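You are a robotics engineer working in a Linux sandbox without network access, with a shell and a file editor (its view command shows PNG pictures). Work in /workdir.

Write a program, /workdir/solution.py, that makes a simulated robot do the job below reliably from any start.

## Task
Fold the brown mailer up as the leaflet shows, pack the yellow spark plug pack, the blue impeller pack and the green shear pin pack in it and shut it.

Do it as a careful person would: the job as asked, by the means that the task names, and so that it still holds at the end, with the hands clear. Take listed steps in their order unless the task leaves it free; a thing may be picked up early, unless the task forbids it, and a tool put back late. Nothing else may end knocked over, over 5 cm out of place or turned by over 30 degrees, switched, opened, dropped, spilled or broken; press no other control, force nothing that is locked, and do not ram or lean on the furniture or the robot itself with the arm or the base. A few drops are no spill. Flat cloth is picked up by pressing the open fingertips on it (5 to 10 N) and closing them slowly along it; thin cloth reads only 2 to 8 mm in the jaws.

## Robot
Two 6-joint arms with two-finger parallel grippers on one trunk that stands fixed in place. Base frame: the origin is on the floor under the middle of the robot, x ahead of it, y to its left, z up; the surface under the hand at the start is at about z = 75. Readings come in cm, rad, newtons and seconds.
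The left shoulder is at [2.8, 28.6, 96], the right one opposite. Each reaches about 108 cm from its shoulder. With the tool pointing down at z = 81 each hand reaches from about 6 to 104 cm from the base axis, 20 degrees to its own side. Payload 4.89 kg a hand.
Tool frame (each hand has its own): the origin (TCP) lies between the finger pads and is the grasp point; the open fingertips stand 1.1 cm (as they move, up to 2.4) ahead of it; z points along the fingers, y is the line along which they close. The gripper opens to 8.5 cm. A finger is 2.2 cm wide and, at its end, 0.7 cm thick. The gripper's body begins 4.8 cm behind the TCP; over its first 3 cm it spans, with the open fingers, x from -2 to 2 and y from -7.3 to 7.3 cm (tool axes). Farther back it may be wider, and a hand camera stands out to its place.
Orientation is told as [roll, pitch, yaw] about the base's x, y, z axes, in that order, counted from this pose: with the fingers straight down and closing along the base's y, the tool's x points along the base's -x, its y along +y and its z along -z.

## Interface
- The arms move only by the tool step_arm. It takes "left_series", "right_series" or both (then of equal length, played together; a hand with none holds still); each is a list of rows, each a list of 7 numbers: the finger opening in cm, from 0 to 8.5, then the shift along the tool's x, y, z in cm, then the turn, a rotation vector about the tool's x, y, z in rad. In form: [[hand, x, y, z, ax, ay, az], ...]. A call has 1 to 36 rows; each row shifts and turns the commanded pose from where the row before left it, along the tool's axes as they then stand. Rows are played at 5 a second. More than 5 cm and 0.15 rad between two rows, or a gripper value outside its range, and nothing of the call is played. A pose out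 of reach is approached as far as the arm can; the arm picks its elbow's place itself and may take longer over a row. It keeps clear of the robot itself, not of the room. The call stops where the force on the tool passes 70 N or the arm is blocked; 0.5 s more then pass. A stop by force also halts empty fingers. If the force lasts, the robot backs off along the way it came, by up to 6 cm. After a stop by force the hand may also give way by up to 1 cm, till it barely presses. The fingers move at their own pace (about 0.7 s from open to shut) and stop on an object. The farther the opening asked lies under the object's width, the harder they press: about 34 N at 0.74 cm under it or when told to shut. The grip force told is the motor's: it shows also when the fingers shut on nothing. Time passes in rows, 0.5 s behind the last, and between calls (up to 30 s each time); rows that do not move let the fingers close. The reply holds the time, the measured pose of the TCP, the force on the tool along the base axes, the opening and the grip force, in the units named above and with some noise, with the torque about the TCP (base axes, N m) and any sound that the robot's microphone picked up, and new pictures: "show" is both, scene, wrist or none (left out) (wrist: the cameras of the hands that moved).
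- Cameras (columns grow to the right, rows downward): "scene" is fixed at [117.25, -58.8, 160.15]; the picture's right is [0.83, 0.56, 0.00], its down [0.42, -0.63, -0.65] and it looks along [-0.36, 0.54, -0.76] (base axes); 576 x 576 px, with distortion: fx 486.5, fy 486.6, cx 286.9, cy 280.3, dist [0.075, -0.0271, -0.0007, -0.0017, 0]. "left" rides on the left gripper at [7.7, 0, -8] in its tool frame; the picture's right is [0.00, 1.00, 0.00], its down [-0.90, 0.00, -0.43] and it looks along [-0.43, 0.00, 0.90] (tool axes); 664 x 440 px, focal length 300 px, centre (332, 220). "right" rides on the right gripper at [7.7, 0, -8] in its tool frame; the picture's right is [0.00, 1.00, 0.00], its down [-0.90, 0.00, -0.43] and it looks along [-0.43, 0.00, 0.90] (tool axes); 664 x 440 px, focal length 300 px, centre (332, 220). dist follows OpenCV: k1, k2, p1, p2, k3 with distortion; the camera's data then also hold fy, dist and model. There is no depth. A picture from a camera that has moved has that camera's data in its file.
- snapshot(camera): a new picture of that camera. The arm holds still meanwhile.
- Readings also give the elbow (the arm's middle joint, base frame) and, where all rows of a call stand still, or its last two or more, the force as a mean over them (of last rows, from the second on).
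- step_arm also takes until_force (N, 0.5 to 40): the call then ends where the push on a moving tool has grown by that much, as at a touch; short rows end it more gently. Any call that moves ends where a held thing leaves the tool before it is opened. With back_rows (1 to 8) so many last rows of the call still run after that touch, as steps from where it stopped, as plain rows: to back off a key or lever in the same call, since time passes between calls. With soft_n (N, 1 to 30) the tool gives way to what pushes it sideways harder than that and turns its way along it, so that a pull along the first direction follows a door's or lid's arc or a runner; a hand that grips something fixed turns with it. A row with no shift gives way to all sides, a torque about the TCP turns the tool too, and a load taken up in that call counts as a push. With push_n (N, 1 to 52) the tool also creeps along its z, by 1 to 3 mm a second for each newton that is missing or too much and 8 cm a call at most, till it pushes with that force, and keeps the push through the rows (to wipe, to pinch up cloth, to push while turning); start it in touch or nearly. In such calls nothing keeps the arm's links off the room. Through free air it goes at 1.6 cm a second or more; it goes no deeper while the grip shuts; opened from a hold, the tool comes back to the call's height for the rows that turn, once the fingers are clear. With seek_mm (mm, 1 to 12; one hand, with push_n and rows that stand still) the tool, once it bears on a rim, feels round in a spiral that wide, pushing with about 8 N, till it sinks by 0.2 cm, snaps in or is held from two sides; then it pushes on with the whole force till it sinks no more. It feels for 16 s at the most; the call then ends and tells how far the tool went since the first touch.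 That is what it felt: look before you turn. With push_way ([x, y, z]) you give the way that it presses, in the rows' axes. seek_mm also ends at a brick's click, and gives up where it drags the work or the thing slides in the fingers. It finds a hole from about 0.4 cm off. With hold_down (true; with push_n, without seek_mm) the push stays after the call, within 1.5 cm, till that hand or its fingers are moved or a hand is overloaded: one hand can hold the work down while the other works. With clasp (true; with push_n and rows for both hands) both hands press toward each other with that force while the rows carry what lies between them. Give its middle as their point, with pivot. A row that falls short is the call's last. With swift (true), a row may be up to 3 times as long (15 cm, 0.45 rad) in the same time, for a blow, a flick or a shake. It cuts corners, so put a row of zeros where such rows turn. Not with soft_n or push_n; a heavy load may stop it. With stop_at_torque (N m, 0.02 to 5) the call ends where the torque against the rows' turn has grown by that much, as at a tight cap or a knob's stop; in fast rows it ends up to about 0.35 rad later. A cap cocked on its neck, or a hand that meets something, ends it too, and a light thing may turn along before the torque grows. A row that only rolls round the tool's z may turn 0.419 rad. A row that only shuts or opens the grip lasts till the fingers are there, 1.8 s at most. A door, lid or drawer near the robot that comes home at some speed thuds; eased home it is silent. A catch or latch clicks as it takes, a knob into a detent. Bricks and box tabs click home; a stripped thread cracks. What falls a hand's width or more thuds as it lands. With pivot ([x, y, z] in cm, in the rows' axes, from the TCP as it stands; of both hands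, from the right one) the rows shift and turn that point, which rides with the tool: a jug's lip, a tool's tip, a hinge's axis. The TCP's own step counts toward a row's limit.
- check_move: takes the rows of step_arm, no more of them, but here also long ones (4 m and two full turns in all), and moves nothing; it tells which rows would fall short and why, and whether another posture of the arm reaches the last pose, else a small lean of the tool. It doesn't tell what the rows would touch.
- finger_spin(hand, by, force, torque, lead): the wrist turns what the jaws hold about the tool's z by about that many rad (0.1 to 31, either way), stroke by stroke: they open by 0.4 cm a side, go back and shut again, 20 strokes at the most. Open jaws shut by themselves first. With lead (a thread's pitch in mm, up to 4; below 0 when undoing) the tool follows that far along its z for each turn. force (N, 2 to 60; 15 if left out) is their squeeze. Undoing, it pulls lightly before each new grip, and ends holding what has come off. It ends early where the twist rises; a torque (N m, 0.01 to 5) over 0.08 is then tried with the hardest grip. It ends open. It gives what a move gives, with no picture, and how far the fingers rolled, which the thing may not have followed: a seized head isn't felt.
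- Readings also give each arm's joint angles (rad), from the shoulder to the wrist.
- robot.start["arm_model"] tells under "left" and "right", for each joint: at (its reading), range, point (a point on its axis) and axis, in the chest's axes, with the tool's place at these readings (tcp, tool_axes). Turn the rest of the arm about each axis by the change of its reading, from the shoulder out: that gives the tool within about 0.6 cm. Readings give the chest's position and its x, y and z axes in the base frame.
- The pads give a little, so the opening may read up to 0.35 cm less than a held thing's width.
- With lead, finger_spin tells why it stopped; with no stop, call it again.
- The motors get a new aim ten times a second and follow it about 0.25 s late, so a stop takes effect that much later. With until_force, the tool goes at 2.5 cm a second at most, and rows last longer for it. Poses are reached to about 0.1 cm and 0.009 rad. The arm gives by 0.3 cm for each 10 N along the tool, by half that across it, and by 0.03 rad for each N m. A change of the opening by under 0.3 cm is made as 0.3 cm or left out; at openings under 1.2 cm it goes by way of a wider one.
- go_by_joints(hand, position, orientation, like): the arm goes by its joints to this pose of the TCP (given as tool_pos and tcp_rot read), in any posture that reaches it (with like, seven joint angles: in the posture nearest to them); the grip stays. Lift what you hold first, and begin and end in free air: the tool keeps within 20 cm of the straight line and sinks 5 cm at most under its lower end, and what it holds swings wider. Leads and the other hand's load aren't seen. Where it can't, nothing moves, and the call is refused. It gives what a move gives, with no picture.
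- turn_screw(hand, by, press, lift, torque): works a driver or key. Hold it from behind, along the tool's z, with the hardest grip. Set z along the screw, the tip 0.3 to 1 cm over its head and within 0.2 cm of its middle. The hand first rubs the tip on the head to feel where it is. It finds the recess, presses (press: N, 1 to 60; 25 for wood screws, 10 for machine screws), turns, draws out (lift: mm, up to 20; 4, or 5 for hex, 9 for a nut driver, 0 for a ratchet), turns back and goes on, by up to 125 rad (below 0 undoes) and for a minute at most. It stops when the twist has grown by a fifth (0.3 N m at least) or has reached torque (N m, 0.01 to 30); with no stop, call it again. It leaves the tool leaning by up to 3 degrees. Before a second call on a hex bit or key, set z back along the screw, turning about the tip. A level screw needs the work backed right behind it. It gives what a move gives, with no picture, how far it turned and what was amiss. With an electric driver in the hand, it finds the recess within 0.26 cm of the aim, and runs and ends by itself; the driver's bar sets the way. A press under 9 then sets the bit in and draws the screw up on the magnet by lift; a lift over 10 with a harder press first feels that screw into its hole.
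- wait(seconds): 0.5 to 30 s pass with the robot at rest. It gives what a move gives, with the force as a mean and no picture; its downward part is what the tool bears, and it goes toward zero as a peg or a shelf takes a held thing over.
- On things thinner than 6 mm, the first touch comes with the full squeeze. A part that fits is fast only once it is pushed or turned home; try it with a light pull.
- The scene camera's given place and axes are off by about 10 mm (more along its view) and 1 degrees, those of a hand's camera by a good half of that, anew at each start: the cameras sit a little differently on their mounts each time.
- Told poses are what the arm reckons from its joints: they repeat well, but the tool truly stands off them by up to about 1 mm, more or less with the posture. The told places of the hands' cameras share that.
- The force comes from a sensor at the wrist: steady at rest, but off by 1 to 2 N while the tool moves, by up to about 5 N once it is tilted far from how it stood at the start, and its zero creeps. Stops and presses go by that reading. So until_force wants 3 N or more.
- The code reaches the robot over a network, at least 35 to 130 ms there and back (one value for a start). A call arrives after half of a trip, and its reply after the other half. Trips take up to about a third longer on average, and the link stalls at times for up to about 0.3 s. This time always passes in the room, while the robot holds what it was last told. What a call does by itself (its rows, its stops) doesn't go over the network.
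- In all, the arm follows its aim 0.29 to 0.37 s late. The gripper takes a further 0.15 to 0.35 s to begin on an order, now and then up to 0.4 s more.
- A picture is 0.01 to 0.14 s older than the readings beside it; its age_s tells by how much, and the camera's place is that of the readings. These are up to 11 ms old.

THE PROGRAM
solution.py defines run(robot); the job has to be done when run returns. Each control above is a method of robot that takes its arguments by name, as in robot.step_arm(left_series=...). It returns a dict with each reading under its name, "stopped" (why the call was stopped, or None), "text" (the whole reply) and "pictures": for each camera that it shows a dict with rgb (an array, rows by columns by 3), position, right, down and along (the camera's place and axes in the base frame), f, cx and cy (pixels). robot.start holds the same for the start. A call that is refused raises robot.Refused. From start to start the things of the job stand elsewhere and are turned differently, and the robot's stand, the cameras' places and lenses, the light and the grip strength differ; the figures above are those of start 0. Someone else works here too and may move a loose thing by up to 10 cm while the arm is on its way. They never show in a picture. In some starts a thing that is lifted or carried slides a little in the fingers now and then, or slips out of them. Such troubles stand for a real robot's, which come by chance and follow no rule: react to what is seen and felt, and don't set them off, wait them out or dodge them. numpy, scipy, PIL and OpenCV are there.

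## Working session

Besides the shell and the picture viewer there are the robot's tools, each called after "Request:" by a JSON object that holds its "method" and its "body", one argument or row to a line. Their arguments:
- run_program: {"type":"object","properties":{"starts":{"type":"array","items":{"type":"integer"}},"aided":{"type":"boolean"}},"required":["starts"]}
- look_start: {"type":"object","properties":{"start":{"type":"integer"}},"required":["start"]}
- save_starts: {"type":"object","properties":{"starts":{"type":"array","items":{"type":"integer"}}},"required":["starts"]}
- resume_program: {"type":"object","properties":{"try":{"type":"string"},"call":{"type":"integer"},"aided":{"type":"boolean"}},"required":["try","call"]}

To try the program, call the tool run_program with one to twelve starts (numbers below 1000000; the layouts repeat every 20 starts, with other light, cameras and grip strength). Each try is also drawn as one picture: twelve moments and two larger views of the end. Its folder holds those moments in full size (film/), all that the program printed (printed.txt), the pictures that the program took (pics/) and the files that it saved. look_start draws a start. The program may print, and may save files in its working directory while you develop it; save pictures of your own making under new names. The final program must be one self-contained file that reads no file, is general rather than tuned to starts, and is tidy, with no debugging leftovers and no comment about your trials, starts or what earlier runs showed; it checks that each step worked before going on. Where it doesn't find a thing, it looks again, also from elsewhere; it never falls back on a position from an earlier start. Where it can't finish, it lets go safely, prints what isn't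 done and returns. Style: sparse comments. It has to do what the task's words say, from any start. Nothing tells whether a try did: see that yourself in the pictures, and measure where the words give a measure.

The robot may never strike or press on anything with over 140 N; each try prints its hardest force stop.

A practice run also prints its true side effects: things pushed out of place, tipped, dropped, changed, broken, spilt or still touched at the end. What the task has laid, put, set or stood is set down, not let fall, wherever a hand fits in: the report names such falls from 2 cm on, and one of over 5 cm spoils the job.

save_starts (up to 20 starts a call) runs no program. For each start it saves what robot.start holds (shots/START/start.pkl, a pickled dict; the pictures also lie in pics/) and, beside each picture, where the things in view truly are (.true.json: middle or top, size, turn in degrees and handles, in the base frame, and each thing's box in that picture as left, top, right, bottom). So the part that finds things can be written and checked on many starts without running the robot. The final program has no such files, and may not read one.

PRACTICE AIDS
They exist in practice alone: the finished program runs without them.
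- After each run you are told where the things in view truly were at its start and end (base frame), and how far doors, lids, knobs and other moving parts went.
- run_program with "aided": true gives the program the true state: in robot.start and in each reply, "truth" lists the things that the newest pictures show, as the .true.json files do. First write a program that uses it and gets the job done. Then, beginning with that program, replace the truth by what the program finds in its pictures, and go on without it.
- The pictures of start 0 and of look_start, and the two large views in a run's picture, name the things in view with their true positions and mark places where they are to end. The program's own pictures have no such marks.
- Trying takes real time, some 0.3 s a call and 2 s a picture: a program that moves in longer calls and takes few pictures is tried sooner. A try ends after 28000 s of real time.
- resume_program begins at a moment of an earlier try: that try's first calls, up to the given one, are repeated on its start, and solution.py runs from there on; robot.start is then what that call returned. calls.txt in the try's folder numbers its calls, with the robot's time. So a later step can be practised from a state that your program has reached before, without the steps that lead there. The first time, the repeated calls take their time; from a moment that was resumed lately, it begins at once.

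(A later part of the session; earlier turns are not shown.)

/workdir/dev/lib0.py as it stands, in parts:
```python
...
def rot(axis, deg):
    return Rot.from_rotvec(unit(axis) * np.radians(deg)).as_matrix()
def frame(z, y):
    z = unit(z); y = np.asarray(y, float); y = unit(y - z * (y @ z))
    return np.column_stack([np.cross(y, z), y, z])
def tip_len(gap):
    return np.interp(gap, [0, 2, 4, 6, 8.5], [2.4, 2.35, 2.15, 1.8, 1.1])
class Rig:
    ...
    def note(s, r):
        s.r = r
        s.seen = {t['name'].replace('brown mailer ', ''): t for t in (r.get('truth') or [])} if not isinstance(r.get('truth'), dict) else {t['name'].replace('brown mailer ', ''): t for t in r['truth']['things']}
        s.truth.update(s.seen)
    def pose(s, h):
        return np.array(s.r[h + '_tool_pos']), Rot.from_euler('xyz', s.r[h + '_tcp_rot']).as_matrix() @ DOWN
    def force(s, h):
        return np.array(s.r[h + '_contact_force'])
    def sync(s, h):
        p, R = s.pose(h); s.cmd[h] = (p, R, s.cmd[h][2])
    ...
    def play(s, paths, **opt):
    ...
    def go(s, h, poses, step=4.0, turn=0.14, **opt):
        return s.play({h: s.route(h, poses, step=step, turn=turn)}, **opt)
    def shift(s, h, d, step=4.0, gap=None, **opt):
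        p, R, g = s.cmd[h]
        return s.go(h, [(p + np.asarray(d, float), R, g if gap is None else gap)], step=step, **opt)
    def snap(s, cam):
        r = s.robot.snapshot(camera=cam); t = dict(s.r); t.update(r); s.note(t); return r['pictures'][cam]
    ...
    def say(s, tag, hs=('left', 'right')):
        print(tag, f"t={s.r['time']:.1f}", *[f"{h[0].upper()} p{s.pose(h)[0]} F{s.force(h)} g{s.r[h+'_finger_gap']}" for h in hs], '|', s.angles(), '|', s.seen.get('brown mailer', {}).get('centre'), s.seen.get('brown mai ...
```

Request:
{"method": "run_program", "body": {
  "starts": [3],
  "aided": true
}}

```text
start 3: the program ran to its end; ended at 35 s after 18 calls; force stops 0; side effects: spares is still touched; picture: runs/004_start3/film.png
truly, at the start (base frame, cm): brown mailer middle [52.9, 18.7, 75.1], turned -90.0 degrees; yellow spark plug pack middle [45.0, -23.7, 77.1], turned 94.0 degrees; brown mailer inside top [53.3, 18.7, 75.3], turned -90.0 degrees; blue impeller pack middle [51.9, -23.2, 77.2], turned 94.0 degrees; green shear pin pack middle [59.9, -22.6, 76.9], turned 94.0 degrees; brown mailer back wall middle [62.2, 18.7, 75.1], turned to -0.0 degrees (shut 90.0, open 0.0); brown mailer right outer wall middle [53.0, 5.2, 75.1], turned to 0.0 degrees (shut 90.0, open 0.0); brown mailer front wall middle [43.6, 18.6, 75.1], turned to 0.0 degrees (shut 90.0, open 0.0); brown mailer right back ear middle [62.2, 6.0, 75.1], turned to 0.0 degrees (shut 90.0, open 0.0); brown mailer right wall top middle [53.0, 1.7, 75.1], turned to 0.0 degrees (shut 90.0, open 0.0); brown mailer right front ear middle [43.8, 5.9, 75.1], turned to -0.0 degrees (shut 90.0, open 0.0); brown mailer left outer wall middle [52.8, 32.2, 75.1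], turned to 0.0 degrees (shut 90.0, open 0.0); brown mailer right inner wall middle [53.1, -1.7, 75.1], turned to 0.0 degrees (shut 90.0, open 0.0); brown mailer lid middle [71.4, 18.8, 75.1], turned to 0.0 degrees (shut 90.0, open 0.0); brown mailer left back ear middle [62.0, 31.5, 75.1], turned to 0.0 degrees (shut 90.0, open 0.0); spares board middle [53.4, -23.1, 75.4], turned 94.0 degrees
truly, at the end (base frame, cm): brown mailer middle [53.0, 18.7, 75.1], turned -90.0 degrees; yellow spark plug pack middle [45.0, -23.7, 77.1], turned 94.0 degrees; brown mailer inside top [53.4, 18.7, 75.3], turned -90.0 degrees; blue impeller pack middle [51.9, -23.2, 77.2], turned 94.0 degrees; green shear pin pack middle [59.9, -22.6, 76.9], turned 94.0 degrees; brown mailer back wall middle [62.3, 18.7, 75.1], turned to 0.0 degrees (shut 90.0, open 0.0); brown mailer front wall middle [43.7, 18.6, 75.2], turned to -0.0 degrees (shut 90.0, open 0.0); brown mailer left back ear middle [62.1, 31.5, 75.2], turned to 0.0 degrees (shut 90.0, open 0.0); brown mailer left outer wall middle [52.9, 32.2, 75.2], turned to 0.0 degrees (shut 90.0, open 0.0); brown mailer right front ear middle [43.9, 5.8, 75.2], turned to -0.0 degrees (shut 90.0, open 0.0); brown mailer lid middle [71.5, 18.8, 75.2], turned to -0.0 degrees (shut 90.0, open 0.0); brown mailer right back ear middle [62.3, 6.0, 75.2], turned to 0.0 degrees (shut 90.0, open 0.0); brown mailer right outer wall middle [53.1, 5.2, 75.2], turned to 0.0 degrees (shut 90.0, open 0.0); brown mailer left wall top middle [52.9, 35.6, 75.2], turned to -0.0 degrees (shut 90.0, open 0.0); brown mailer left lid wing middle [71.5, 30.3, 75.1], turned to 0.0 degrees (shut 90.0, open 0.0); brown mailer left front ear middle [43.7, 31.3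, 75.2], turned to -0.0 degrees (shut 90.0, open 0.0)
truly, parts that move: brown mailer back wall turns from 90 (shut) to 0 (open) degrees: -0 at the start, -0 to -0 on the way, 0 at the end; brown mailer right outer wall turns from 90 (shut) to 0 (open) degrees: 0 at the start, 0 to 0 on the way, 0 at the end; brown mailer front wall turns from 90 (shut) to 0 (open) degrees: 0 at the start, 0 to 0 on the way, -0 at the end; brown mailer right back ear turns from 90 (shut) to 0 (open) degrees: 0 at the start, 0 to 0 on the way, 0 at the end; brown mailer right wall top turns from 90 (shut) to 0 (open) degrees: 0 at the start, 0 to 0 on the way, -0 at the end; brown mailer right front ear turns from 90 (shut) to 0 (open) degrees: -0 at the start, -0 to -0 on the way, -0 at the end; brown mailer left outer wall turns from 90 (shut) to 0 (open) degrees: 0 at the start, 0 to 0 on the way, 0 at the end; brown mailer right inner wall turns from 90 (shut) to 0 (open) degrees: 0 at the start, 0 to 0 on the way, 0 at the end
hold t=4.8 L p[57.32 19.69 76.69] F[-9.8  1.7 34.6] g8.57 R p[ 69.66 -24.92 102.08] F[ 0.  -0.4 -0.1] g8.5 |  | [52.9, 18.7, 75.1] -90.0
over t=9.7 R p[38.71 14.75 78.09] F[ 0.1 -0.2 -0.1] g0.0 |  | [52.9, 18.7, 75.1] -90.0
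down t=10.6 R p[38.71 14.76 77.43] F[ 0.7 -0.4  0.4] g0.0 |  | [52.9, 18.7, 75.1] -90.0
  stopped: stopped in row 5 (right hand): the force on the tool changed by as much as was asked; the commanded pose now lies on the row's line, as far along as t
edge t=12.1 R p[38.98 14.74 77.45] F[0.2 0.2 0. ] g0.0 |  | [53.0, 18.7, 75.1] -90.0
press t=12.9 R p[39.12 14.7  77.45] F[-0.3  0.   0.2] g0.0 |  | [53.0, 18.7, 75.1] -90.0
up0 t=14.4 R p[39.19 14.76 77.51] F[-0.1 -0.2  0.1] g0.0 |  | [53.0, 18.7, 75.1] -90.0
up1 t=15.9 R p[39.24 14.73 77.73] F[-0.3 -0.2 -0.3] g0.0 |  | [53.0, 18.7, 75.1] -90.0
up2 t=17.4 R p[39.28 14.76 77.84] F[-0.1 -0.2 -0.3] g0.0 |  | [53.0, 18.7, 75.1] -90.0
up3 t=18.9 R p[39.35 14.72 78.05] F[ 0.   0.  -0.3] g0.0 |  | [53.0, 18.7, 75.1] -90.0
up4 t=20.3 R p[39.39 14.76 78.17] F[ 0.1 -0.4 -0.1] g0.0 |  | [53.0, 18.7, 75.1] -90.0
up5 t=21.8 R p[39.39 14.79 78.31] F[ 0.   0.  -0.4] g0.0 |  | [53.0, 18.7, 75.1] -90.0
up6 t=23.3 R p[39.45 14.76 78.54] F[ 0.5  0.2 -0.1] g0.0 |  | [53.0, 18.7, 75.1] -90.0
up7 t=24.8 R p[39.45 14.75 78.71] F[ 0.3 -0.2  0.1] g0.0 |  | [53.0, 18.7, 75.1] -90.0
arc20 t=26.4 R p[39.75 14.76 79.71] F[-0.2 -0.2 -0.5] g0.0 |  | [53.0, 18.7, 75.1] -90.0
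arc40 t=29.1 R p[40.85 14.69 81.66] F[-0.2 -0.4 -0.2] g0.0 |  | [53.0, 18.7, 75.1] -90.0
arc60 t=31.8 R p[42.45 14.7  83.  ] F[-0.4 -0.2 -0.6] g0.0 |  | [53.0, 18.7, 75.1] -90.0
off t=34.5 L p[57.43 19.68 76.68] F[-7.6  1.2 33.8] g8.57 R p[37.48 14.75 83.  ] F[ 0.5 -0.2  0.2] g0.0 |  | [53.0, 18.7, 75.1] -90.0
```

```bash
cd /workdir; cat > dev/e3.py <<'E'
def run(robot):
    g = Rig(robot)
    m = g.truth['brown mailer']; c = np.array([*m['centre'][:2], 75.0]); B = rot([0,0,1], m['yaw'])
    W = lambda u, v, z: c + B @ np.array([u, v, z], float)
    U, V, Z = B.T
    R0 = frame(-Z, -U)
    RL = rot(U, -25) @ R0
    g.go('left', [(W(-1, 4, 12) - RL[:, 2] * 1.1, RL, 8.5), (W(-1, 4, 1.5) - RL[:, 2] * 1.1, RL, 8.5)])
    p, R, _ = g.cmd['left']
    g.play({'left': [(p, R, 8.5)] * 10}, push_n=35, hold_down=True, push_way=list(R.T @ -Z)); g.sync('left'); g.say('hold')
    RR = R0
    g.go('right', [(W(4, -14.2, 12), RR, 0), (W(4, -13.8, 3), RR, 0)]); g.say('over', ['right'])
    g.shift('right', [0, 0, -0.58]); g.say('down', ['right'])
    g.shift('right', V * 0.55, step=0.1, show='wrist'); g.say('edge', ['right'])
    p, R, _ = g.cmd['right']
    g.play({'right': [(p, R, 0)] * 5 + [(p + Z * 0.1 * k, R, 0) for k in range(1, 6)]}, push_n=6, push_way=list(R.T @ V), show='wrist'); g.sync('right'); g.say('up', ['right'])
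    p, R, _ = g.cmd['right']
    g.play({'right': [(p, R, 0)] * 3 + [(p + Z * 0.1 * k, R, 0) for k in range(1, 11)]}, push_n=6, push_way=list(R.T @ V), show='wrist'); g.sync('right'); g.say('up', ['right'])
    g.shift('right', -V * 5, step=0.5, show='wrist'); g.say('off')
    # pad face, right side wall
    g.shift('right', Z * 8, gap=8.5)
    RR = rot(V, 4) @ R0
    T = lambda u, v, z: W(u, v, z) - RR[:, 2] * 1.1 + RR[:, 1] * 4.25
    g.go('right', [(T(24.2, 0, 8), RR, 8.5), (T(24.2, 0, 0.6), RR, 8.5)]); g.say('over', ['right'])
    g.shift('right', -Z * 1, step=0.1, until_force=4); g.say('table', ['right'])
    g.shift('right', Z * 0.03 - U * 0.6, step=0.1, show='wrist'); g.say('edge', ['right'])
    p, R, _ = g.cmd['right']
    g.play({'right': [(p, R, 8.5)] * 5 + [(p + Z * 0.1 * k, R, 8.5) for k in range(1, 16)]}, push_n=6, push_way=list(R.T @ -U), show='wrist'); g.sync('right'); g.say('up', ['right'])
    g.shift('right', U * 2, step=0.5, show='wrist'); g.say('off')
E
cat dev/lib0.py dev/e3.py > solution.py
```

```text
(no output)
```

Request:
{"method": "run_program", "body": {
  "starts": [3],
  "aided": true
}}

```text
start 3: the program ran to its end; ended at 35 s after 14 calls; force stops 0; side effects: spares is still touched; picture: runs/005_start3/film.png
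truly, at the start (base frame, cm): brown mailer middle [52.9, 18.7, 75.1], turned -90.0 degrees; yellow spark plug pack middle [45.0, -23.7, 77.1], turned 94.0 degrees; brown mailer inside top [53.3, 18.7, 75.3], turned -90.0 degrees; blue impeller pack middle [51.9, -23.2, 77.2], turned 94.0 degrees; green shear pin pack middle [59.9, -22.6, 76.9], turned 94.0 degrees; brown mailer back wall middle [62.2, 18.7, 75.1], turned to -0.0 degrees (shut 90.0, open 0.0); brown mailer right outer wall middle [53.0, 5.2, 75.1], turned to 0.0 degrees (shut 90.0, open 0.0); brown mailer front wall middle [43.6, 18.6, 75.1], turned to 0.0 degrees (shut 90.0, open 0.0); brown mailer right back ear middle [62.2, 6.0, 75.1], turned to 0.0 degrees (shut 90.0, open 0.0); brown mailer right wall top middle [53.0, 1.7, 75.1], turned to 0.0 degrees (shut 90.0, open 0.0); brown mailer right front ear middle [43.8, 5.9, 75.1], turned to -0.0 degrees (shut 90.0, open 0.0); brown mailer left outer wall middle [52.8, 32.2, 75.1], turned to 0.0 degrees (shut 90.0, open 0.0); brown mailer right inner wall middle [53.1, -1.7, 75.1], turned to 0.0 degrees (shut 90.0, open 0.0); brown mailer lid middle [71.4, 18.8, 75.1], turned to 0.0 degrees (shut 90.0, open 0.0); brown mailer left back ear middle [62.0, 31.5, 75.1], turned to 0.0 degrees (shut 90.0, open 0.0); spares board middle [53.4, -23.1, 75.4], turned 94.0 degrees
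truly, at the end (base frame, cm): brown mailer middle [53.0, 18.7, 75.1], turned -90.0 degrees; yellow spark plug pack middle [45.0, -23.7, 77.1], turned 94.0 degrees; brown mailer inside top [53.4, 18.7, 75.3], turned -90.0 degrees; blue impeller pack middle [51.9, -23.2, 77.2], turned 94.0 degrees; green shear pin pack middle [59.9, -22.6, 76.9], turned 94.0 degrees; brown mailer right inner wall middle [53.2, -1.8, 75.3], turned to 0.7 degrees (shut 90.0, open 0.0); brown mailer right wall top middle [53.2, 1.7, 75.2], turned to 0.6 degrees (shut 90.0, open 0.0); brown mailer back wall middle [62.4, 18.7, 75.2], turned to 0.1 degrees (shut 90.0, open 0.0); brown mailer right outer wall middle [53.2, 5.2, 75.2], turned to 0.2 degrees (shut 90.0, open 0.0); brown mailer right front ear middle [44.0, 5.8, 75.2], turned to -0.0 degrees (shut 90.0, open 0.0); brown mailer right back ear middle [62.3, 6.0, 75.2], turned to 0.0 degrees (shut 90.0, open 0.0); brown mailer left back ear middle [62.1, 31.5, 75.2], turned to 0.0 degrees (shut 90.0, open 0.0); brown mailer left outer wall middle [52.9, 32.2, 75.2], turned to 0.0 degrees (shut 90.0, open 0.0); brown mailer front wall middle [43.8, 18.6, 75.2], turned to 0.2 degrees (shut 90.0, open 0.0); brown mailer lid middle [71.5, 18.8, 75.2], turned to -0.0 degrees (shut 90.0, open 0.0); brown mailer left wall top middle [52.9, 35.6, 75.2], turned to -0.0 degrees (shut 90.0, open 0.0)
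truly, parts that move: brown mailer back wall turns from 90 (shut) to 0 (open) degrees: -0 at the start, -0 to 0.1 on the way, 0.1 at the end; brown mailer right outer wall turns from 90 (shut) to 0 (open) degrees: 0 at the start, 0 to 2.8 on the way, 0.2 at the end; brown mailer front wall turns from 90 (shut) to 0 (open) degrees: 0 at the start, 0 to 2.8 on the way, 0.2 at the end; brown mailer right back ear turns from 90 (shut) to 0 (open) degrees: 0 at the start, 0 to 0 on the way, 0 at the end; brown mailer right wall top turns from 90 (shut) to 0 (open) degrees: 0 at the start, 0 to 4.2 on the way, 0.6 at the end; brown mailer right front ear turns from 90 (shut) to 0 (open) degrees: -0 at the start, -0 to -0 on the way, -0 at the end; brown mailer left outer wall turns from 90 (shut) to 0 (open) degrees: 0 at the start, 0 to 0 on the way, 0 at the end; brown mailer right inner wall turns from 90 (shut) to 0 (open) degrees: 0 at the start, 0 to 4 on the way, 0.7 at the end
hold t=4.8 L p[57.35 19.65 76.69] F[-10.1   2.8  34.5] g8.57 R p[ 69.66 -24.92 102.08] F[ 0.2 -0.5  0. ] g8.5 |  | [52.9, 18.7, 75.1] -90.0
over t=8.8 R p[38.94 14.65 78.05] F[ 0.5 -0.1  0.2] g0.0 |  | [52.9, 18.7, 75.1] -90.0
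down t=9.7 R p[39.03 14.68 77.47] F[ 0.2 -0.2  0.1] g0.0 |  | [52.9, 18.7, 75.1] -90.0
edge t=11.6 R p[39.44 14.74 77.52] F[-3.4  0.2  1.3] g0.0 |  | [53.0, 18.7, 75.1] -90.0
up t=14.2 R p[39.53 14.71 77.82] F[-6.2 -1.5 -1. ] g0.0 | frontwall=3 | [53.0, 18.7, 75.1] -89.0
up t=17.5 R p[40.15 14.68 78.93] F[ 0.1 -0.3 -0.3] g0.0 |  | [53.0, 18.6, 75.1] -89.0
off t=21.1 L p[57.44 19.66 76.67] F[-7.8  2.  33.6] g8.57 R p[35.2  14.65 78.92] F[0.5 0.  0. ] g0.0 |  | [53.0, 18.6, 75.1] -89.0
over t=24.6 R p[53.07 -1.3  77.06] F[ 0.  -0.4  0.3] g8.5 |  | [53.0, 18.6, 75.1] -89.0
  stopped: stopped in row 9 (right hand): the force on the tool changed by as much as was asked; the commanded pose now lies on the row's line, as far along as t
table t=27.0 R p[53.07 -1.28 76.42] F[-0.1  0.1  0.5] g8.5 |  | [53.0, 18.6, 75.1] -89.0
edge t=29.1 R p[53.1  -0.68 76.46] F[ 0.4 -0.7  0.1] g8.5 |  | [53.0, 18.6, 75.1] -89.0
up t=33.8 R p[53.05 -0.38 77.92] F[ 0.3 -5.4  0.3] g8.5 | Rinnerwall=4 Routerwall=3 Rwalltop=4 | [53.0, 18.7, 75.1] -90.0
off t=35.3 L p[57.5  19.64 76.68] F[-6.3  1.4 33.2] g8.57 R p[53.06 -2.2  77.89] F[ 0.1 -0.1  0.2] g8.5 | Rinnerwall=1 Rwalltop=1 | [53.0, 18.7, 75.1] -90.0
```

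```bash
cd /workdir; cat > dev/e4.py <<'E'
def run(robot):
    g = Rig(robot)
    m = g.truth['brown mailer']; c = np.array([*m['centre'][:2], 75.0]); B = rot([0,0,1], m['yaw'])
    W = lambda u, v, z: c + B @ np.array([u, v, z], float)
    U, V, Z = B.T
    R0 = frame(-Z, -U)
    RL = rot(V, -15) @ rot(U, -25) @ R0
    RL = rot(U, -30) @ R0
    g.go('left', [(W(-3, 4, 12) - RL[:, 2] * 1.1, RL, 8.5), (W(-3, 4, 1.5) - RL[:, 2] * 1.1, RL, 8.5)])
    p, R, _ = g.cmd['left']
    g.play({'left': [(p, R, 8.5)] * 10}, push_n=25, hold_down=True, push_way=list(R.T @ -Z)); g.sync('left'); g.say('hold')
    R1 = frame(-Z, V)
    print('cam side', R1[:, 0] @ U)
    def T(v, z, a, gap=8.5):
        R = rot(U, a) @ R1
        return W(5, v, z) - R[:, 2] * tip_len(gap) + R[:, 1] * gap / 2, R, gap
    g.go('right', [T(-13, 10, 4), T(-13, 0.6, 4)]); g.say('over', ['right'])
    g.shift('right', -Z * 1, step=0.1, until_force=4); g.say('table', ['right'])
    g.go('right', [T(-12.5, 0.04, 4)], step=0.15); g.say('edge', ['right'])
    arc = lambda t: (-6.15 - 6.3 * np.cos(np.radians(t)), 0.04 + 6.3 * np.sin(np.radians(t)))
    path = [g.cmd['right']] * 4 + [T(*arc(t), 4 + t) for t in np.arange(1, 31)]
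    g.play({'right': path}, push_n=4, push_way=list(g.cmd['right'][1].T @ V), show='both'); g.sync('right'); g.say('up', ['right'])
    g.go('right', [T(-10.0, 2.2, 34)], step=0.3, show='wrist'); g.say('under', ['right'])
    for v in (-8.5, -6.3, -5.0, -3.5, -3.5):
        a = 20 if v < -6 else 10 if v < -4 else 0
        g.go('right', [T(v, 2.5, 20 if v < -6 else 0)], step=0.4, show='wrist'); g.say(f'push{v}', ['right'])
        g.note(robot.wait(seconds=1)); g.say(f'  held', ['right'])
        g.go('right', [T(-11, 2.5, 20)], step=0.6, show='wrist'); g.say(f'  off', ['right'])
    for k in range(2):
        g.note(robot.wait(seconds=20)); g.snap('right'); g.say('later')
E
cat dev/lib0.py dev/e4.py > solution.py
```

```text
(no output)
```

Request:
{"method": "run_program", "body": {
  "starts": [3],
  "aided": true
}}

```text
start 3: the program ran to its end; ended at 104 s after 26 calls; force stops 0; side effects: spares is still touched; picture: runs/006_start3/film.png
truly, at the start (base frame, cm): brown mailer middle [52.9, 18.7, 75.1], turned -90.0 degrees; yellow spark plug pack middle [45.0, -23.7, 77.1], turned 94.0 degrees; brown mailer inside top [53.3, 18.7, 75.3], turned -90.0 degrees; blue impeller pack middle [51.9, -23.2, 77.2], turned 94.0 degrees; green shear pin pack middle [59.9, -22.6, 76.9], turned 94.0 degrees; brown mailer back wall middle [62.2, 18.7, 75.1], turned to -0.0 degrees (shut 90.0, open 0.0); brown mailer right outer wall middle [53.0, 5.2, 75.1], turned to 0.0 degrees (shut 90.0, open 0.0); brown mailer front wall middle [43.6, 18.6, 75.1], turned to 0.0 degrees (shut 90.0, open 0.0); brown mailer right back ear middle [62.2, 6.0, 75.1], turned to 0.0 degrees (shut 90.0, open 0.0); brown mailer right wall top middle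 [53.0, 1.7, 75.1], turned to 0.0 degrees (shut 90.0, open 0.0); brown mailer right front ear middle [43.8, 5.9, 75.1], turned to -0.0 degrees (shut 90.0, open 0.0); brown mailer left outer wall middle [52.8, 32.2, 75.1], turned to 0.0 degrees (shut 90.0, open 0.0); brown mailer right inner wall middle [53.1, -1.7, 75.1], turned to 0.0 degrees (shut 90.0, open 0.0); brown mailer lid middle [71.4, 18.8, 75.1], turned to 0.0 degrees (shut 90.0, open 0.0); brown mailer left back ear middle [62.0, 31.5, 75.1], turned to 0.0 degrees (shut 90.0, open 0.0); spares board middle [53.4, -23.1, 75.4], turned 94.0 degrees
truly, at the end (base frame, cm): brown mailer middle [53.3, 18.6, 75.1], turned -89.0 degrees; yellow spark plug pack middle [45.0, -23.7, 77.1], turned 94.0 degrees; brown mailer inside top [53.7, 18.6, 75.3], turned -89.0 degrees; blue impeller pack middle [51.9, -23.2, 77.2], turned 94.0 degrees; green shear pin pack middle [59.9, -22.6, 76.9], turned 94.0 degrees; brown mailer back wall middle [62.6, 18.8, 75.1], turned to 0.0 degrees (shut 90.0, open 0.0); brown mailer front wall middle [44.0, 18.3, 75.2], turned to 0.0 degrees (shut 90.0, open 0.0); brown mailer right front ear middle [44.4, 5.6, 75.2], turned to -0.0 degrees (shut 90.0, open 0.0); brown mailer left back ear middle [62.1, 31.5, 75.2], turned to 0.0 degrees (shut 90.0, open 0.0); brown mailer left outer wall middle [52.9, 32.1, 75.2], turned to 0.0 degrees (shut 90.0, open 0.0); brown mailer right outer wall middle [53.6, 5.1, 75.2], turned to 0.2 degrees (shut 90.0, open 0.0); brown mailer lid middle [71.7, 19.0, 75.2], turned to -0.0 degrees (shut 90.0, open 0.0); brown mailer left wall top middle [52.8, 35.5, 75.2], turned to -0.0 degrees (shut 90.0, open 0.0); brown mailer right wall top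 middle [53.7, 1.6, 75.2], turned to -0.0 degrees (shut 90.0, open 0.0); brown mailer right back ear middle [62.8, 6.1, 75.2], turned to 0.0 degrees (shut 90.0, open 0.0); brown mailer left lid wing middle [71.5, 30.6, 75.1], turned to 0.0 degrees (shut 90.0, open 0.0)
truly, parts that move: brown mailer back wall turns from 90 (shut) to 0 (open) degrees: -0 at the start, -0 to -0 on the way, 0 at the end; brown mailer right outer wall turns from 90 (shut) to 0 (open) degrees: 0 at the start, 0 to 0.2 on the way, 0.2 at the end; brown mailer front wall turns from 90 (shut) to 0 (open) degrees: 0 at the start, 0 to 0 on the way, 0 at the end; brown mailer right back ear turns from 90 (shut) to 0 (open) degrees: 0 at the start, 0 to 0 on the way, 0 at the end; brown mailer right wall top turns from 90 (shut) to 0 (open) degrees: 0 at the start, 0 to 0 on the way, -0 at the end; brown mailer right front ear turns from 90 (shut) to 0 (open) degrees: -0 at the start, -0 to -0 on the way, -0 at the end; brown mailer left outer wall turns from 90 (shut) to 0 (open) degrees: 0 at the start, 0 to 0 on the way, 0 at the end; brown mailer right inner wall turns from 90 (shut) to 0 (open) degrees: 0 at the start, 0 to 0 on the way, -0 at the end
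hold t=4.8 L p[57.45 21.7  76.75] F[-8.3  1.  27.1] g8.57 R p[ 69.69 -24.93 102.05] F[ 0.2 -0.3 -0.1] g8.5 |  | [52.9, 18.7, 75.1] -90.0
cam side -1.0
over t=8.8 R p[44.01 13.68 76.98] F[ 0.1 -0.1  0. ] g8.5 |  | [52.9, 18.7, 75.1] -90.0
  stopped: stopped in row 8 (right hand): the force on the tool changed by as much as was asked; the commanded pose now lies on the row's line, as far along as t
table t=10.9 R p[43.99 13.7  76.43] F[0.1 0.1 0.4] g8.5 |  | [52.9, 18.7, 75.1] -90.0
edge t=12.4 R p[44.59 13.66 76.45] F[-0.1  0.   0.3] g8.5 |  | [52.9, 18.7, 75.1] -90.0
up t=19.9 R p[46.95 13.7  82.05] F[-0.7  0.8 -0.2] g8.5 |  | [53.0, 18.7, 75.1] -90.0
under t=22.0 R p[45.79 13.72 80.54] F[-0.4  0.5  0.7] g8.5 |  | [53.0, 18.7, 75.1] -90.0
push-8.5 t=24.0 R p[47.96 13.62 80.05] F[-0.6  0.5  0.6] g8.5 |  | [53.0, 18.7, 75.1] -90.0
  held t=25.6 R p[47.97 13.62 80.06] F[-0.6  0.6  0.4] g8.5 |  | [53.0, 18.7, 75.1] -90.0
  off t=27.2 R p[45.46 13.64 80.02] F[-0.1  0.4  0. ] g8.5 |  | [53.0, 18.7, 75.1] -90.0
push-6.3 t=30.3 R p[50.21 13.68 80.07] F[-0.7  0.5  0. ] g8.5 |  | [53.0, 18.7, 75.1] -90.0
  held t=31.9 R p[50.21 13.67 80.08] F[-0.8  0.5 -0.1] g8.5 |  | [53.0, 18.7, 75.1] -90.0
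  off t=34.1 R p[45.51 13.68 80.12] F[0.2 0.2 0.3] g8.5 |  | [53.0, 18.7, 75.1] -90.0
push-5.0 t=38.2 R p[52.07 13.65 78.7 ] F[-1.5 -0.3  1.1] g8.5 |  | [53.0, 18.7, 75.1] -90.0
  held t=39.8 R p[52.08 13.65 78.7 ] F[-1.5 -0.1  0.8] g8.5 |  | [53.0, 18.7, 75.1] -90.0
  off t=42.8 R p[45.51 13.62 80.11] F[0.1 0.4 0.2] g8.5 |  | [53.0, 18.7, 75.1] -90.0
push-3.5 t=47.7 R p[53.21 13.75 79.  ] F[-17.1  -2.6   9.1] g8.33 |  | [53.3, 18.6, 75.1] -88.0
  held t=49.3 R p[53.22 13.75 78.99] F[-16.7  -3.1   8.8] g8.33 |  | [53.3, 18.6, 75.1] -88.0
  off t=52.9 R p[45.53 13.63 80.03] F[ 0.2  0.4 -0.1] g8.5 |  | [53.3, 18.6, 75.1] -88.0
push-3.5 t=57.8 R p[53.17 13.76 78.95] F[-16.2  -2.2   8.3] g8.33 |  | [53.3, 18.6, 75.1] -88.0
  held t=59.4 R p[53.2  13.75 78.96] F[-16.3  -2.1   7.4] g8.29 |  | [53.3, 18.5, 75.1] -88.0
  off t=62.8 R p[45.54 13.67 80.08] F[0.2 0.7 0.2] g8.5 |  | [53.3, 18.6, 75.1] -88.0
later t=83.4 L p[57.75 21.65 76.74] F[-0.6  0.8 26. ] g8.61 R p[45.54 13.66 80.08] F[0.1 0.3 0.1] g8.5 |  | [53.3, 18.6, 75.1] -88.0
later t=104.0 L p[57.74 21.65 76.74] F[-0.7  0.8 26.4] g8.61 R p[45.54 13.66 80.08] F[ 0.   0.6 -0.2] g8.5 |  | [53.3, 18.6, 75.1] -89.0
```

```bash
cd /workdir; cat > dev/e5.py <<'E'
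def run(robot):
    g = Rig(robot)
    m = g.truth['brown mailer']; c = np.array([*m['centre'][:2], 75.0]); B = rot([0,0,1], m['yaw'])
    W = lambda u, v, z: c + B @ np.array([u, v, z], float)
    U, V, Z = B.T
    R0 = frame(-Z, -U)
    RL = rot(U, -30) @ R0
    g.go('left', [(W(-1, 4.5, 12) - RL[:, 2] * 1.1, RL, 8.5), (W(-1, 4.5, 1.5) - RL[:, 2] * 1.1, RL, 8.5)])
    p, R, _ = g.cmd['left']
    g.play({'left': [(p, R, 8.5)] * 10}, push_n=30, hold_down=True, push_way=list(R.T @ -Z)); g.sync('left'); g.say('hold')
    R1 = frame(-Z, -V)
    def T(v, z, a, gap=8.5):
        R = rot(U, a) @ R1
        return W(5, v, z) - R[:, 2] * tip_len(gap) - R[:, 1] * gap / 2, R, gap
    def where():
        p, R = g.pose('right'); return B.T @ (p + R[:, 2] * 1.1 + R[:, 1] * 4.25 - c)
    g.go('right', [T(-13, 10, 4)])
    for N, a, dz in ((6, 3, 0.0), (3, 3, 0), (6, 9, 0.0)):
        print('trial', N, a, dz)
        g.go('right', [T(-13, 3, a), T(-13, 0.6, a)])
        g.shift('right', -Z * 1, step=0.1, until_force=4); print('table', where())
        g.shift('right', V * 0.45 + Z * dz, step=0.15); print('edge', where(), g.force('right'))
        for k, up in enumerate((0, 0.2, 0.2, 0.3, 0.4, 0.5)):
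            p, R, _ = g.cmd['right']
            g.play({'right': [(p, R, 8.5)] * 2 + [(p + Z * up * k / 4, R, 8.5) for k in range(1, 5)]}, push_n=N, hold_down=True, push_way=list(R.T @ V), show='wrist'); g.sync('right')
            print('  up', where(), g.force('right'), g.seen.get('front wall', {}).get('now'))
        g.shift('right', -V * 2, show='wrist'); g.say('off')
E
cat dev/lib0.py dev/e5.py > solution.py
```

```text
(no output)
```

Request:
{"method": "run_program", "body": {
  "starts": [3],
  "aided": true
}}

```text
start 3: the program ran to its end; ended at 61 s after 33 calls; force stops 0; side effects: spares is still touched; picture: runs/007_start3/film.png
truly, at the start (base frame, cm): brown mailer middle [52.9, 18.7, 75.1], turned -90.0 degrees; yellow spark plug pack middle [45.0, -23.7, 77.1], turned 94.0 degrees; brown mailer inside top [53.3, 18.7, 75.3], turned -90.0 degrees; blue impeller pack middle [51.9, -23.2, 77.2], turned 94.0 degrees; green shear pin pack middle [59.9, -22.6, 76.9], turned 94.0 degrees; brown mailer back wall middle [62.2, 18.7, 75.1], turned to -0.0 degrees (shut 90.0, open 0.0); brown mailer right outer wall middle [53.0, 5.2, 75.1], turned to 0.0 degrees (shut 90.0, open 0.0); brown mailer front wall middle [43.6, 18.6, 75.1], turned to 0.0 degrees (shut 90.0, open 0.0); brown mailer right back ear middle [62.2, 6.0, 75.1], turned to 0.0 degrees (shut 90.0, open 0.0); brown mailer right wall top middle [53.0, 1.7, 75.1], turned to 0.0 degrees (shut 90.0, open 0.0); brown mailer right front ear middle [43.8, 5.9, 75.1], turned to -0.0 degrees (shut 90.0, open 0.0); brown mailer left outer wall middle [52.8, 32.2, 75.1], turned to 0.0 degrees (shut 90.0, open 0.0); brown mailer right inner wall middle [53.1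, -1.7, 75.1], turned to 0.0 degrees (shut 90.0, open 0.0); brown mailer lid middle [71.4, 18.8, 75.1], turned to 0.0 degrees (shut 90.0, open 0.0); brown mailer left back ear middle [62.0, 31.5, 75.1], turned to 0.0 degrees (shut 90.0, open 0.0); spares board middle [53.4, -23.1, 75.4], turned 94.0 degrees
truly, at the end (base frame, cm): brown mailer middle [53.1, 18.6, 75.1], turned -89.0 degrees; yellow spark plug pack middle [45.0, -23.7, 77.1], turned 94.0 degrees; brown mailer inside top [53.5, 18.6, 75.3], turned -89.0 degrees; green shear pin pack middle [59.9, -22.6, 76.9], turned 94.0 degrees; brown mailer back wall middle [62.5, 18.7, 75.1], turned to 0.0 degrees (shut 90.0, open 0.0); brown mailer front wall middle [43.9, 18.5, 75.2], turned to 0.2 degrees (shut 90.0, open 0.0); brown mailer right front ear middle [44.1, 5.8, 75.2], turned to -0.0 degrees (shut 90.0, open 0.0); brown mailer left back ear middle [62.1, 31.5, 75.2], turned to 0.1 degrees (shut 90.0, open 0.0); brown mailer lid middle [71.6, 18.9, 75.2], turned to 0.0 degrees (shut 90.0, open 0.0); brown mailer left outer wall middle [53.0, 32.1, 75.2], turned to 0.3 degrees (shut 90.0, open 0.0); brown mailer right outer wall middle [53.3, 5.1, 75.2], turned to 0.2 degrees (shut 90.0, open 0.0); brown mailer right back ear middle [62.5, 6.0, 75.2], turned to 0.1 degrees (shut 90.0, open 0.0); brown mailer right wall top middle [53.4, 1.6, 75.2], turned to -0.0 degrees (shut 90.0, open 0.0); brown mailer left wall top middle [52.9, 35.6, 75.2], turned to -0.0 degrees (shut 90.0, open 0.0); brown mailer left lid wing middle [71.5, 30.4, 75.2], turned to 0.0 degrees (shut 90.0, open 0.0); brown mailer left front ear middle [43.8, 31.2, 75.2], turned to -0.0 degrees (shut 90.0, open 0.0)
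truly, parts that move: brown mailer back wall turns from 90 (shut) to 0 (open) degrees: -0 at the start, -0 to 2.9 on the way, 0 at the end; brown mailer right outer wall turns from 90 (shut) to 0 (open) degrees: 0 at the start, 0 to 0.4 on the way, 0.2 at the end; brown mailer front wall turns from 90 (shut) to 0 (open) degrees: 0 at the start, 0 to 6.1 on the way, 0.2 at the end; brown mailer right back ear turns from 90 (shut) to 0 (open) degrees: 0 at the start, 0 to 0.1 on the way, 0.1 at the end; brown mailer right wall top turns from 90 (shut) to 0 (open) degrees: 0 at the start, 0 to 0 on the way, -0 at the end; brown mailer right front ear turns from 90 (shut) to 0 (open) degrees: -0 at the start, -0.1 to -0 on the way, -0 at the end; brown mailer left outer wall turns from 90 (shut) to 0 (open) degrees: 0 at the start, 0 to 0.6 on the way, 0.3 at the end; brown mailer right inner wall turns from 90 (shut) to 0 (open) degrees: 0 at the start, 0 to 0 on the way, 0 at the end
hold t=4.8 L p[57.95 19.65 76.75] F[-8.5  1.3 29.9] g8.57 R p[ 69.67 -24.92 102.07] F[ 0.1 -0.4 -0.1] g8.5 |  | [52.9, 18.7, 75.1] -90.0
trial 6 3 0.0
  stopped: stopped in row 9 (right hand): the force on the tool changed by as much as was asked; the commanded pose now lies on the row's line, as far along as t
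table [  5.   -12.94   0.02]
edge [  5.05 -12.54   0.01] [-1.3 -0.1  2.1]
  up [  5.03 -12.28   0.02] [-5.9 -1.8  0.7] -0.0
  up [  5.08 -12.24   0.08] [-4.5  0.1 -0.4] 0.6
  up [  5.09 -12.19   0.29] [-3.4 -2.  -0.9] 2.3
  up [  5.09 -12.15   0.5 ] [-6.  -3.2 -1.1] 3.9
  up [  5.1  -12.12   0.95] [-5.6 -2.9 -1.4] 4.8
  up [  5.07 -12.06   1.43] [-3.1 -1.5 -1.5] 5.6
off t=26.2 L p[58.1  19.65 76.74] F[-4.2  0.4 28.2] g8.57 R p[43.24 13.71 77.86] F[-0.3 -0.2  0.1] g8.5 |  | [53.1, 18.6, 75.1] -89.0
trial 3 3 0
  stopped: stopped in row 10 (right hand): the force on the tool changed by as much as was asked; the commanded pose now lies on the row's line, as far along as 
table [  4.85 -12.94   0.01]
edge [  4.9  -12.47   0.01] [-1.6  0.1  2.4]
  up [  4.88 -12.27  -0.  ] [ 0.8 -0.1  1.8] 0.4
  up [  4.91 -12.16   0.09] [-3.8 -1.9 -0.6] 1.1
  up [  4.91 -12.16   0.28] [-2.3 -1.3 -1.2] 2.6
  up [  4.91 -12.13   0.6 ] [-3.3  0.7 -1.3] 3.6
  up [  4.87 -12.11   1.04] [-3.1  1.1 -1.8] 4.4
  up [  4.85 -12.05   1.54] [-2.4  0.7 -1.5] 5.0
off t=44.4 L p[58.13 19.65 76.73] F[-3.9  0.6 29.1] g8.57 R p[43.09 13.81 77.87] F[0.2 0.  0.3] g8.5 |  | [53.1, 18.6, 75.1] -89.0
trial 6 9 0.0
  stopped: stopped in row 9 (right hand): the force on the tool changed by as much as was asked; the commanded pose now lies on the row's line, as far along as t
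table [  5.07 -13.03   0.09]
edge [  5.05 -12.57   0.09] [-0.3  0.4  0.2]
  up [  5.03 -12.09   0.08] [-4.6  0.8  0.1] 0.4
  up [  5.03 -12.09   0.14] [-5.2  0.7 -0.5] 1.1
  up [  5.03 -12.07   0.36] [-6.8  0.  -0.8] 3.2
  up [  5.06 -12.05   0.61] [-6.9 -0.2 -1.3] 4.2
  up [  5.06 -12.     1.08] [-5.1  0.8 -1.2] 5.3
  up [  5.05 -11.95   1.44] [-6.6 -0.4 -1.7] 6.1
off t=61.4 L p[58.16 19.68 76.72] F[-1.3 -0.3 30.2] g8.57 R p[43.19 13.66 78.33] F[0.5 0.  0.5] g8.5 |  | [53.1, 18.6, 75.1] -89.0
```

```bash
cd /workdir; cat > dev/e6.py <<'E'
def run(robot):
    g = Rig(robot)
    m = g.truth['brown mailer']; c = np.array([*m['centre'][:2], 75.0]); B = rot([0,0,1], m['yaw'])
    W = lambda u, v, z: c + B @ np.array([u, v, z], float)
    U, V, Z = B.T
    R0 = frame(-Z, -U)
    RL = rot(U, -35) @ R0
    g.go('left', [(W(-4.5, -1, 12) - RL[:, 2] * 1.1, RL, 8.5), (W(-4.5, -1, 1.5) - RL[:, 2] * 1.1, RL, 8.5)])
    p, R, _ = g.cmd['left']
    g.play({'left': [(p, R, 8.5)] * 10}, push_n=30, hold_down=True, push_way=list(R.T @ -Z)); g.sync('left'); g.say('hold')
    R1 = frame(-Z, -V)
    def T(v, z, a, gap=8.5):
        R = rot(U, a) @ R1
        return W(6, v, z) - R[:, 2] * tip_len(gap) - R[:, 1] * gap / 2, R, gap
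    def where():
        p, R = g.pose('right'); return B.T @ (p + R[:, 2] * 1.1 + R[:, 1] * 4.25 - c)
    def tell(tag):
        print(tag, f"t={g.r['time']:.0f}", where(), B.T @ g.force('right'), g.seen.get('front wall', {}).get('now'), g.seen.get('back wall', {}).get('now'), g.seen.get('brown mailer', {}).get('centre'))
    g.go('right', [T(-13, 10, 4), T(-13, 0.6, 4)])
    g.shift('right', -Z * 1, step=0.1, until_force=4); tell('table')
    g.shift('right', V * 0.45, step=0.15); tell('edge')
    a = 4
    for up, da in ((0.5, 0), (0.7, 6), (0.5, 10), (0.3, 10)):
        p, R, _ = g.cmd['right']; w = where()
        g.play({'right': [(p, R, 8.5)] * 3 + [T(w[1], w[2] + up * k / 6, a + da * k / 6) for k in range(1, 7)]}, push_n=5, hold_down=True, push_way=list(R.T @ V), show='wrist'); g.sync('right')
        a += da
        tell('  up')
    g.go('right', [T(-10.0, 2.0, 30)], step=0.3, show='wrist'); tell('under')
    for v in (-8.5, -7, -6.3, -5.0, -4, -4):
        g.go('right', [T(v, 2.5, 30 if v < -7.5 else 10 if v < -6 else 3)], step=0.4, show='wrist'); tell(f'push{v}')
        g.note(robot.wait(seconds=1)); tell(f'  held')
        g.go('right', [T(-11.5, 1.2, 30)], step=0.6, show='wrist'); tell(f'  off')
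    for k in range(2):
        g.note(robot.wait(seconds=20)); g.snap('right'); tell('later')
E
cat dev/lib0.py dev/e6.py > solution.py
```

```text
(no output)
```

Request:
{"method": "run_program", "body": {
  "starts": [3],
  "aided": true
}}

```text
start 3: the program ran to its end; ended at 117 s after 32 calls; force stops 0; side effects: spares is still touched; picture: runs/008_start3/film.png
truly, at the start (base frame, cm): brown mailer middle [52.9, 18.7, 75.1], turned -90.0 degrees; yellow spark plug pack middle [45.0, -23.7, 77.1], turned 94.0 degrees; brown mailer inside top [53.3, 18.7, 75.3], turned -90.0 degrees; blue impeller pack middle [51.9, -23.2, 77.2], turned 94.0 degrees; green shear pin pack middle [59.9, -22.6, 76.9], turned 94.0 degrees; brown mailer back wall middle [62.2, 18.7, 75.1], turned to -0.0 degrees (shut 90.0, open 0.0); brown mailer right outer wall middle [53.0, 5.2, 75.1], turned to 0.0 degrees (shut 90.0, open 0.0); brown mailer front wall middle [43.6, 18.6, 75.1], turned to 0.0 degrees (shut 90.0, open 0.0); brown mailer right back ear middle [62.2, 6.0, 75.1], turned to 0.0 degrees (shut 90.0, open 0.0); brown mailer right wall top middle [53.0, 1.7, 75.1], turned to 0.0 degrees (shut 90.0, open 0.0); brown mailer right front ear middle [43.8, 5.9, 75.1], turned to -0.0 degrees (shut 90.0, open 0.0); brown mailer left outer wall middle [52.8, 32.2, 75.1], turned to 0.0 degrees (shut 90.0, open 0.0); brown mailer right inner wall middle [53.1, -1.7, 75.1], turned to 0.0 degrees (shut 90.0, open 0.0); brown mailer lid middle [71.4, 18.8, 75.1], turned to 0.0 degrees (shut 90.0, open 0.0); brown mailer left back ear middle [62.0, 31.5, 75.1], turned to 0.0 degrees (shut 90.0, open 0.0); spares board middle [53.4, -23.1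, 75.4], turned 94.0 degrees
truly, at the end (base frame, cm): brown mailer middle [53.1, 18.7, 75.1], turned -89.0 degrees; brown mailer inside top [53.5, 18.7, 75.3], turned -89.0 degrees; blue impeller pack middle [51.9, -23.2, 77.2], turned 94.0 degrees; green shear pin pack middle [59.9, -22.6, 76.9], turned 94.0 degrees; brown mailer front wall middle [43.8, 18.6, 75.2], turned to 0.0 degrees (shut 90.0, open 0.0); brown mailer right front ear middle [44.1, 5.8, 75.2], turned to 0.0 degrees (shut 90.0, open 0.0); brown mailer left outer wall middle [52.9, 32.2, 75.2], turned to 0.0 degrees (shut 90.0, open 0.0); brown mailer back wall middle [62.4, 18.8, 75.1], turned to 0.0 degrees (shut 90.0, open 0.0); brown mailer left front ear middle [43.8, 31.3, 75.2], turned to 0.0 degrees (shut 90.0, open 0.0); brown mailer right outer wall middle [53.2, 5.2, 75.1], turned to 0.0 degrees (shut 90.0, open 0.0); brown mailer left wall top middle [52.9, 35.6, 75.2], turned to -0.0 degrees (shut 90.0, open 0.0); brown mailer left back ear middle [62.1, 31.5, 75.2], turned to 0.0 degrees (shut 90.0, open 0.0); brown mailer right wall top middle [53.3, 1.7, 75.2], turned to -0.0 degrees (shut 90.0, open 0.0); brown mailer left inner wall middle [52.9, 39.1, 75.2], turned to -0.0 degrees (shut 90.0, open 0.0); brown mailer right inner wall middle [53.3, -1.8, 75.2], turned to -0.0 degrees (shut 90.0, open 0.0); brown mailer lid middle [71.5, 18.9, 75.2], turned to -0.0 degrees (shut 90.0, open 0.0)
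truly, parts that move: brown mailer back wall turns from 90 (shut) to 0 (open) degrees: -0 at the start, -0 to -0 on the way, 0 at the end; brown mailer right outer wall turns from 90 (shut) to 0 (open) degrees: 0 at the start, 0 to 0 on the way, 0 at the end; brown mailer front wall turns from 90 (shut) to 0 (open) degrees: 0 at the start, 0 to 3.7 on the way, 0 at the end; brown mailer right back ear turns from 90 (shut) to 0 (open) degrees: 0 at the start, 0 to 0 on the way, 0 at the end; brown mailer right wall top turns from 90 (shut) to 0 (open) degrees: 0 at the start, 0 to 0 on the way, -0 at the end; brown mailer right front ear turns from 90 (shut) to 0 (open) degrees: -0 at the start, -0 to -0 on the way, 0 at the end; brown mailer left outer wall turns from 90 (shut) to 0 (open) degrees: 0 at the start, 0 to 0 on the way, 0 at the end; brown mailer right inner wall turns from 90 (shut) to 0 (open) degrees: 0 at the start, 0 to 0 on the way, -0 at the end
hold t=5.0 L p[52.55 23.21 76.78] F[-8.2  1.5 28.9] g8.57 R p[ 69.69 -24.93 102.05] F[ 0.3 -0.2  0.2] g8.5 |  | [52.9, 18.7, 75.1] -90.0
  stopped: stopped in row 9 (right hand): the force on the tool changed by as much as was asked; the commanded pose now lies on the row's line, as far along as t
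table t=11 [  5.94 -13.04   0.02] [-0.2 -0.2  0.4] 0.0 0.0 [52.9, 18.7, 75.1]
edge t=13 [  5.96 -12.65   0.02] [0.3 0.1 1.2] 0.0 0.0 [52.9, 18.7, 75.1]
  up t=15 [  6.04 -12.2    0.42] [-0.5 -4.3 -1.1] 3.7 0.0 [53.0, 18.7, 75.1]
  up t=18 [  5.96 -11.9    1.13] [-0.3 -0.2 -0.3] 0.0 0.0 [53.0, 18.7, 75.1]
  up t=20 [  6.07 -10.65   1.8 ] [-0.6 -0.5 -0.1] 0.0 0.0 [53.0, 18.7, 75.1]
  up t=23 [ 5.92 -9.51  2.16] [-0.5 -0.3  0.1] 0.0 0.0 [53.0, 18.7, 75.1]
under t=24 [ 6.   -9.94  1.99] [-1.  -0.5  0.3] 0.0 0.0 [53.0, 18.7, 75.1]
push-8.5 t=25 [ 6.07 -8.4   2.47] [-0.6 -0.8  0.3] 0.0 0.0 [53.0, 18.7, 75.1]
  held t=27 [ 6.07 -8.39  2.47] [-0.6 -0.7 -0.1] 0.0 0.0 [53.0, 18.7, 75.1]
  off t=29 [  6.04 -11.34   1.13] [-0.6 -0.5  0.4] 0.0 0.0 [53.0, 18.7, 75.1]
push-7 t=32 [ 6.04 -6.89  2.52] [-0.1  0.  -0.2] 0.0 0.0 [53.0, 18.7, 75.1]
  held t=34 [ 6.05 -6.92  2.5 ] [-0.1 -0.3  0. ] 0.0 0.0 [53.0, 18.7, 75.1]
  off t=37 [  6.02 -11.35   1.12] [-0.7 -0.2  0.6] 0.0 0.0 [53.1, 18.7, 75.1]
push-6.3 t=41 [ 6.01 -6.17  2.44] [-0.2  0.   0. ] 0.0 0.0 [53.1, 18.7, 75.1]
  held t=42 [ 6.01 -6.16  2.47] [-0.3 -0.1  0. ] 0.0 0.0 [53.1, 18.7, 75.1]
  off t=45 [  5.99 -11.3    1.12] [-0.6 -0.3  0.4] 0.0 0.0 [53.1, 18.7, 75.1]
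push-5.0 t=50 [ 6.   -4.91  2.43] [-0.1  0.   0.1] 0.0 0.0 [53.1, 18.7, 75.1]
  held t=51 [ 6.   -4.89  2.44] [-0.  -0.2  0. ] 0.0 0.0 [53.1, 18.7, 75.1]
  off t=55 [  6.01 -11.41   1.17] [-0.6  0.1  0. ] 0.0 0.0 [53.1, 18.7, 75.1]
push-4 t=60 [ 6.01 -3.88  2.49] [ 0.4 -0.4 -0.3] 0.0 0.0 [53.1, 18.7, 75.1]
  held t=61 [ 6.01 -3.89  2.48] [ 0.1 -0.3 -0.3] 0.0 0.0 [53.1, 18.7, 75.1]
  off t=65 [  6.04 -11.44   1.13] [-0.9 -0.3  0.4] 0.0 0.0 [53.1, 18.7, 75.1]
push-4 t=70 [ 6.08 -3.9   2.48] [-0.  -0.6  0.3] 0.0 0.0 [53.1, 18.7, 75.1]
  held t=72 [ 6.08 -3.91  2.49] [ 0.1 -0.6  0.3] 0.0 0.0 [53.1, 18.7, 75.1]
  off t=75 [  6.01 -11.46   1.2 ] [-1.2  0.1  0.1] 0.0 0.0 [53.1, 18.7, 75.1]
later t=96 [  6.02 -11.47   1.2 ] [-0.8  0.  -0.2] 0.0 0.0 [53.1, 18.7, 75.1]
later t=116 [  6.02 -11.47   1.2 ] [-1.   0.1 -0.1] 0.0 0.0 [53.1, 18.7, 75.1]
```

```bash
cd /workdir; python3 - <<'E'
s=open('dev/e6.py').read()
a=s.index("    a = 4\n"); b=s.index("    for v in (-8.5")
s=s[:a]+'''    for N in (10, 14, 18):
        p, R, _ = g.cmd['right']; w = where()
        path = [(p, R, 8.5)] * 3 + [T(w[1], w[2] + 0.15 * k, 4 + max(0, k - 2) * 4) for k in range(1, 11)]
        g.play({'right': path}, push_n=N, hold_down=True, push_way=list(R.T @ V), show='wrist'); g.sync('right')
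        tell('  up')
        if g.seen['front wall']['now'] > 8: break
        g.go('right', [T(-13, 3, 4), T(-13, 0.6, 4)])
        g.shift('right', -Z * 1, step=0.1, until_force=4); tell('table')
        g.shift('right', V * 0.45, step=0.15); tell('edge')
    else: return
    g.go('right', [T(-10.0, 2.0, 36)], step=0.3, show='wrist'); tell('under')
'''+s[b:]
open('dev/e6.py','w').write(s)
E
cat dev/lib0.py dev/e6.py > solution.py
```

```text
(no output)
```

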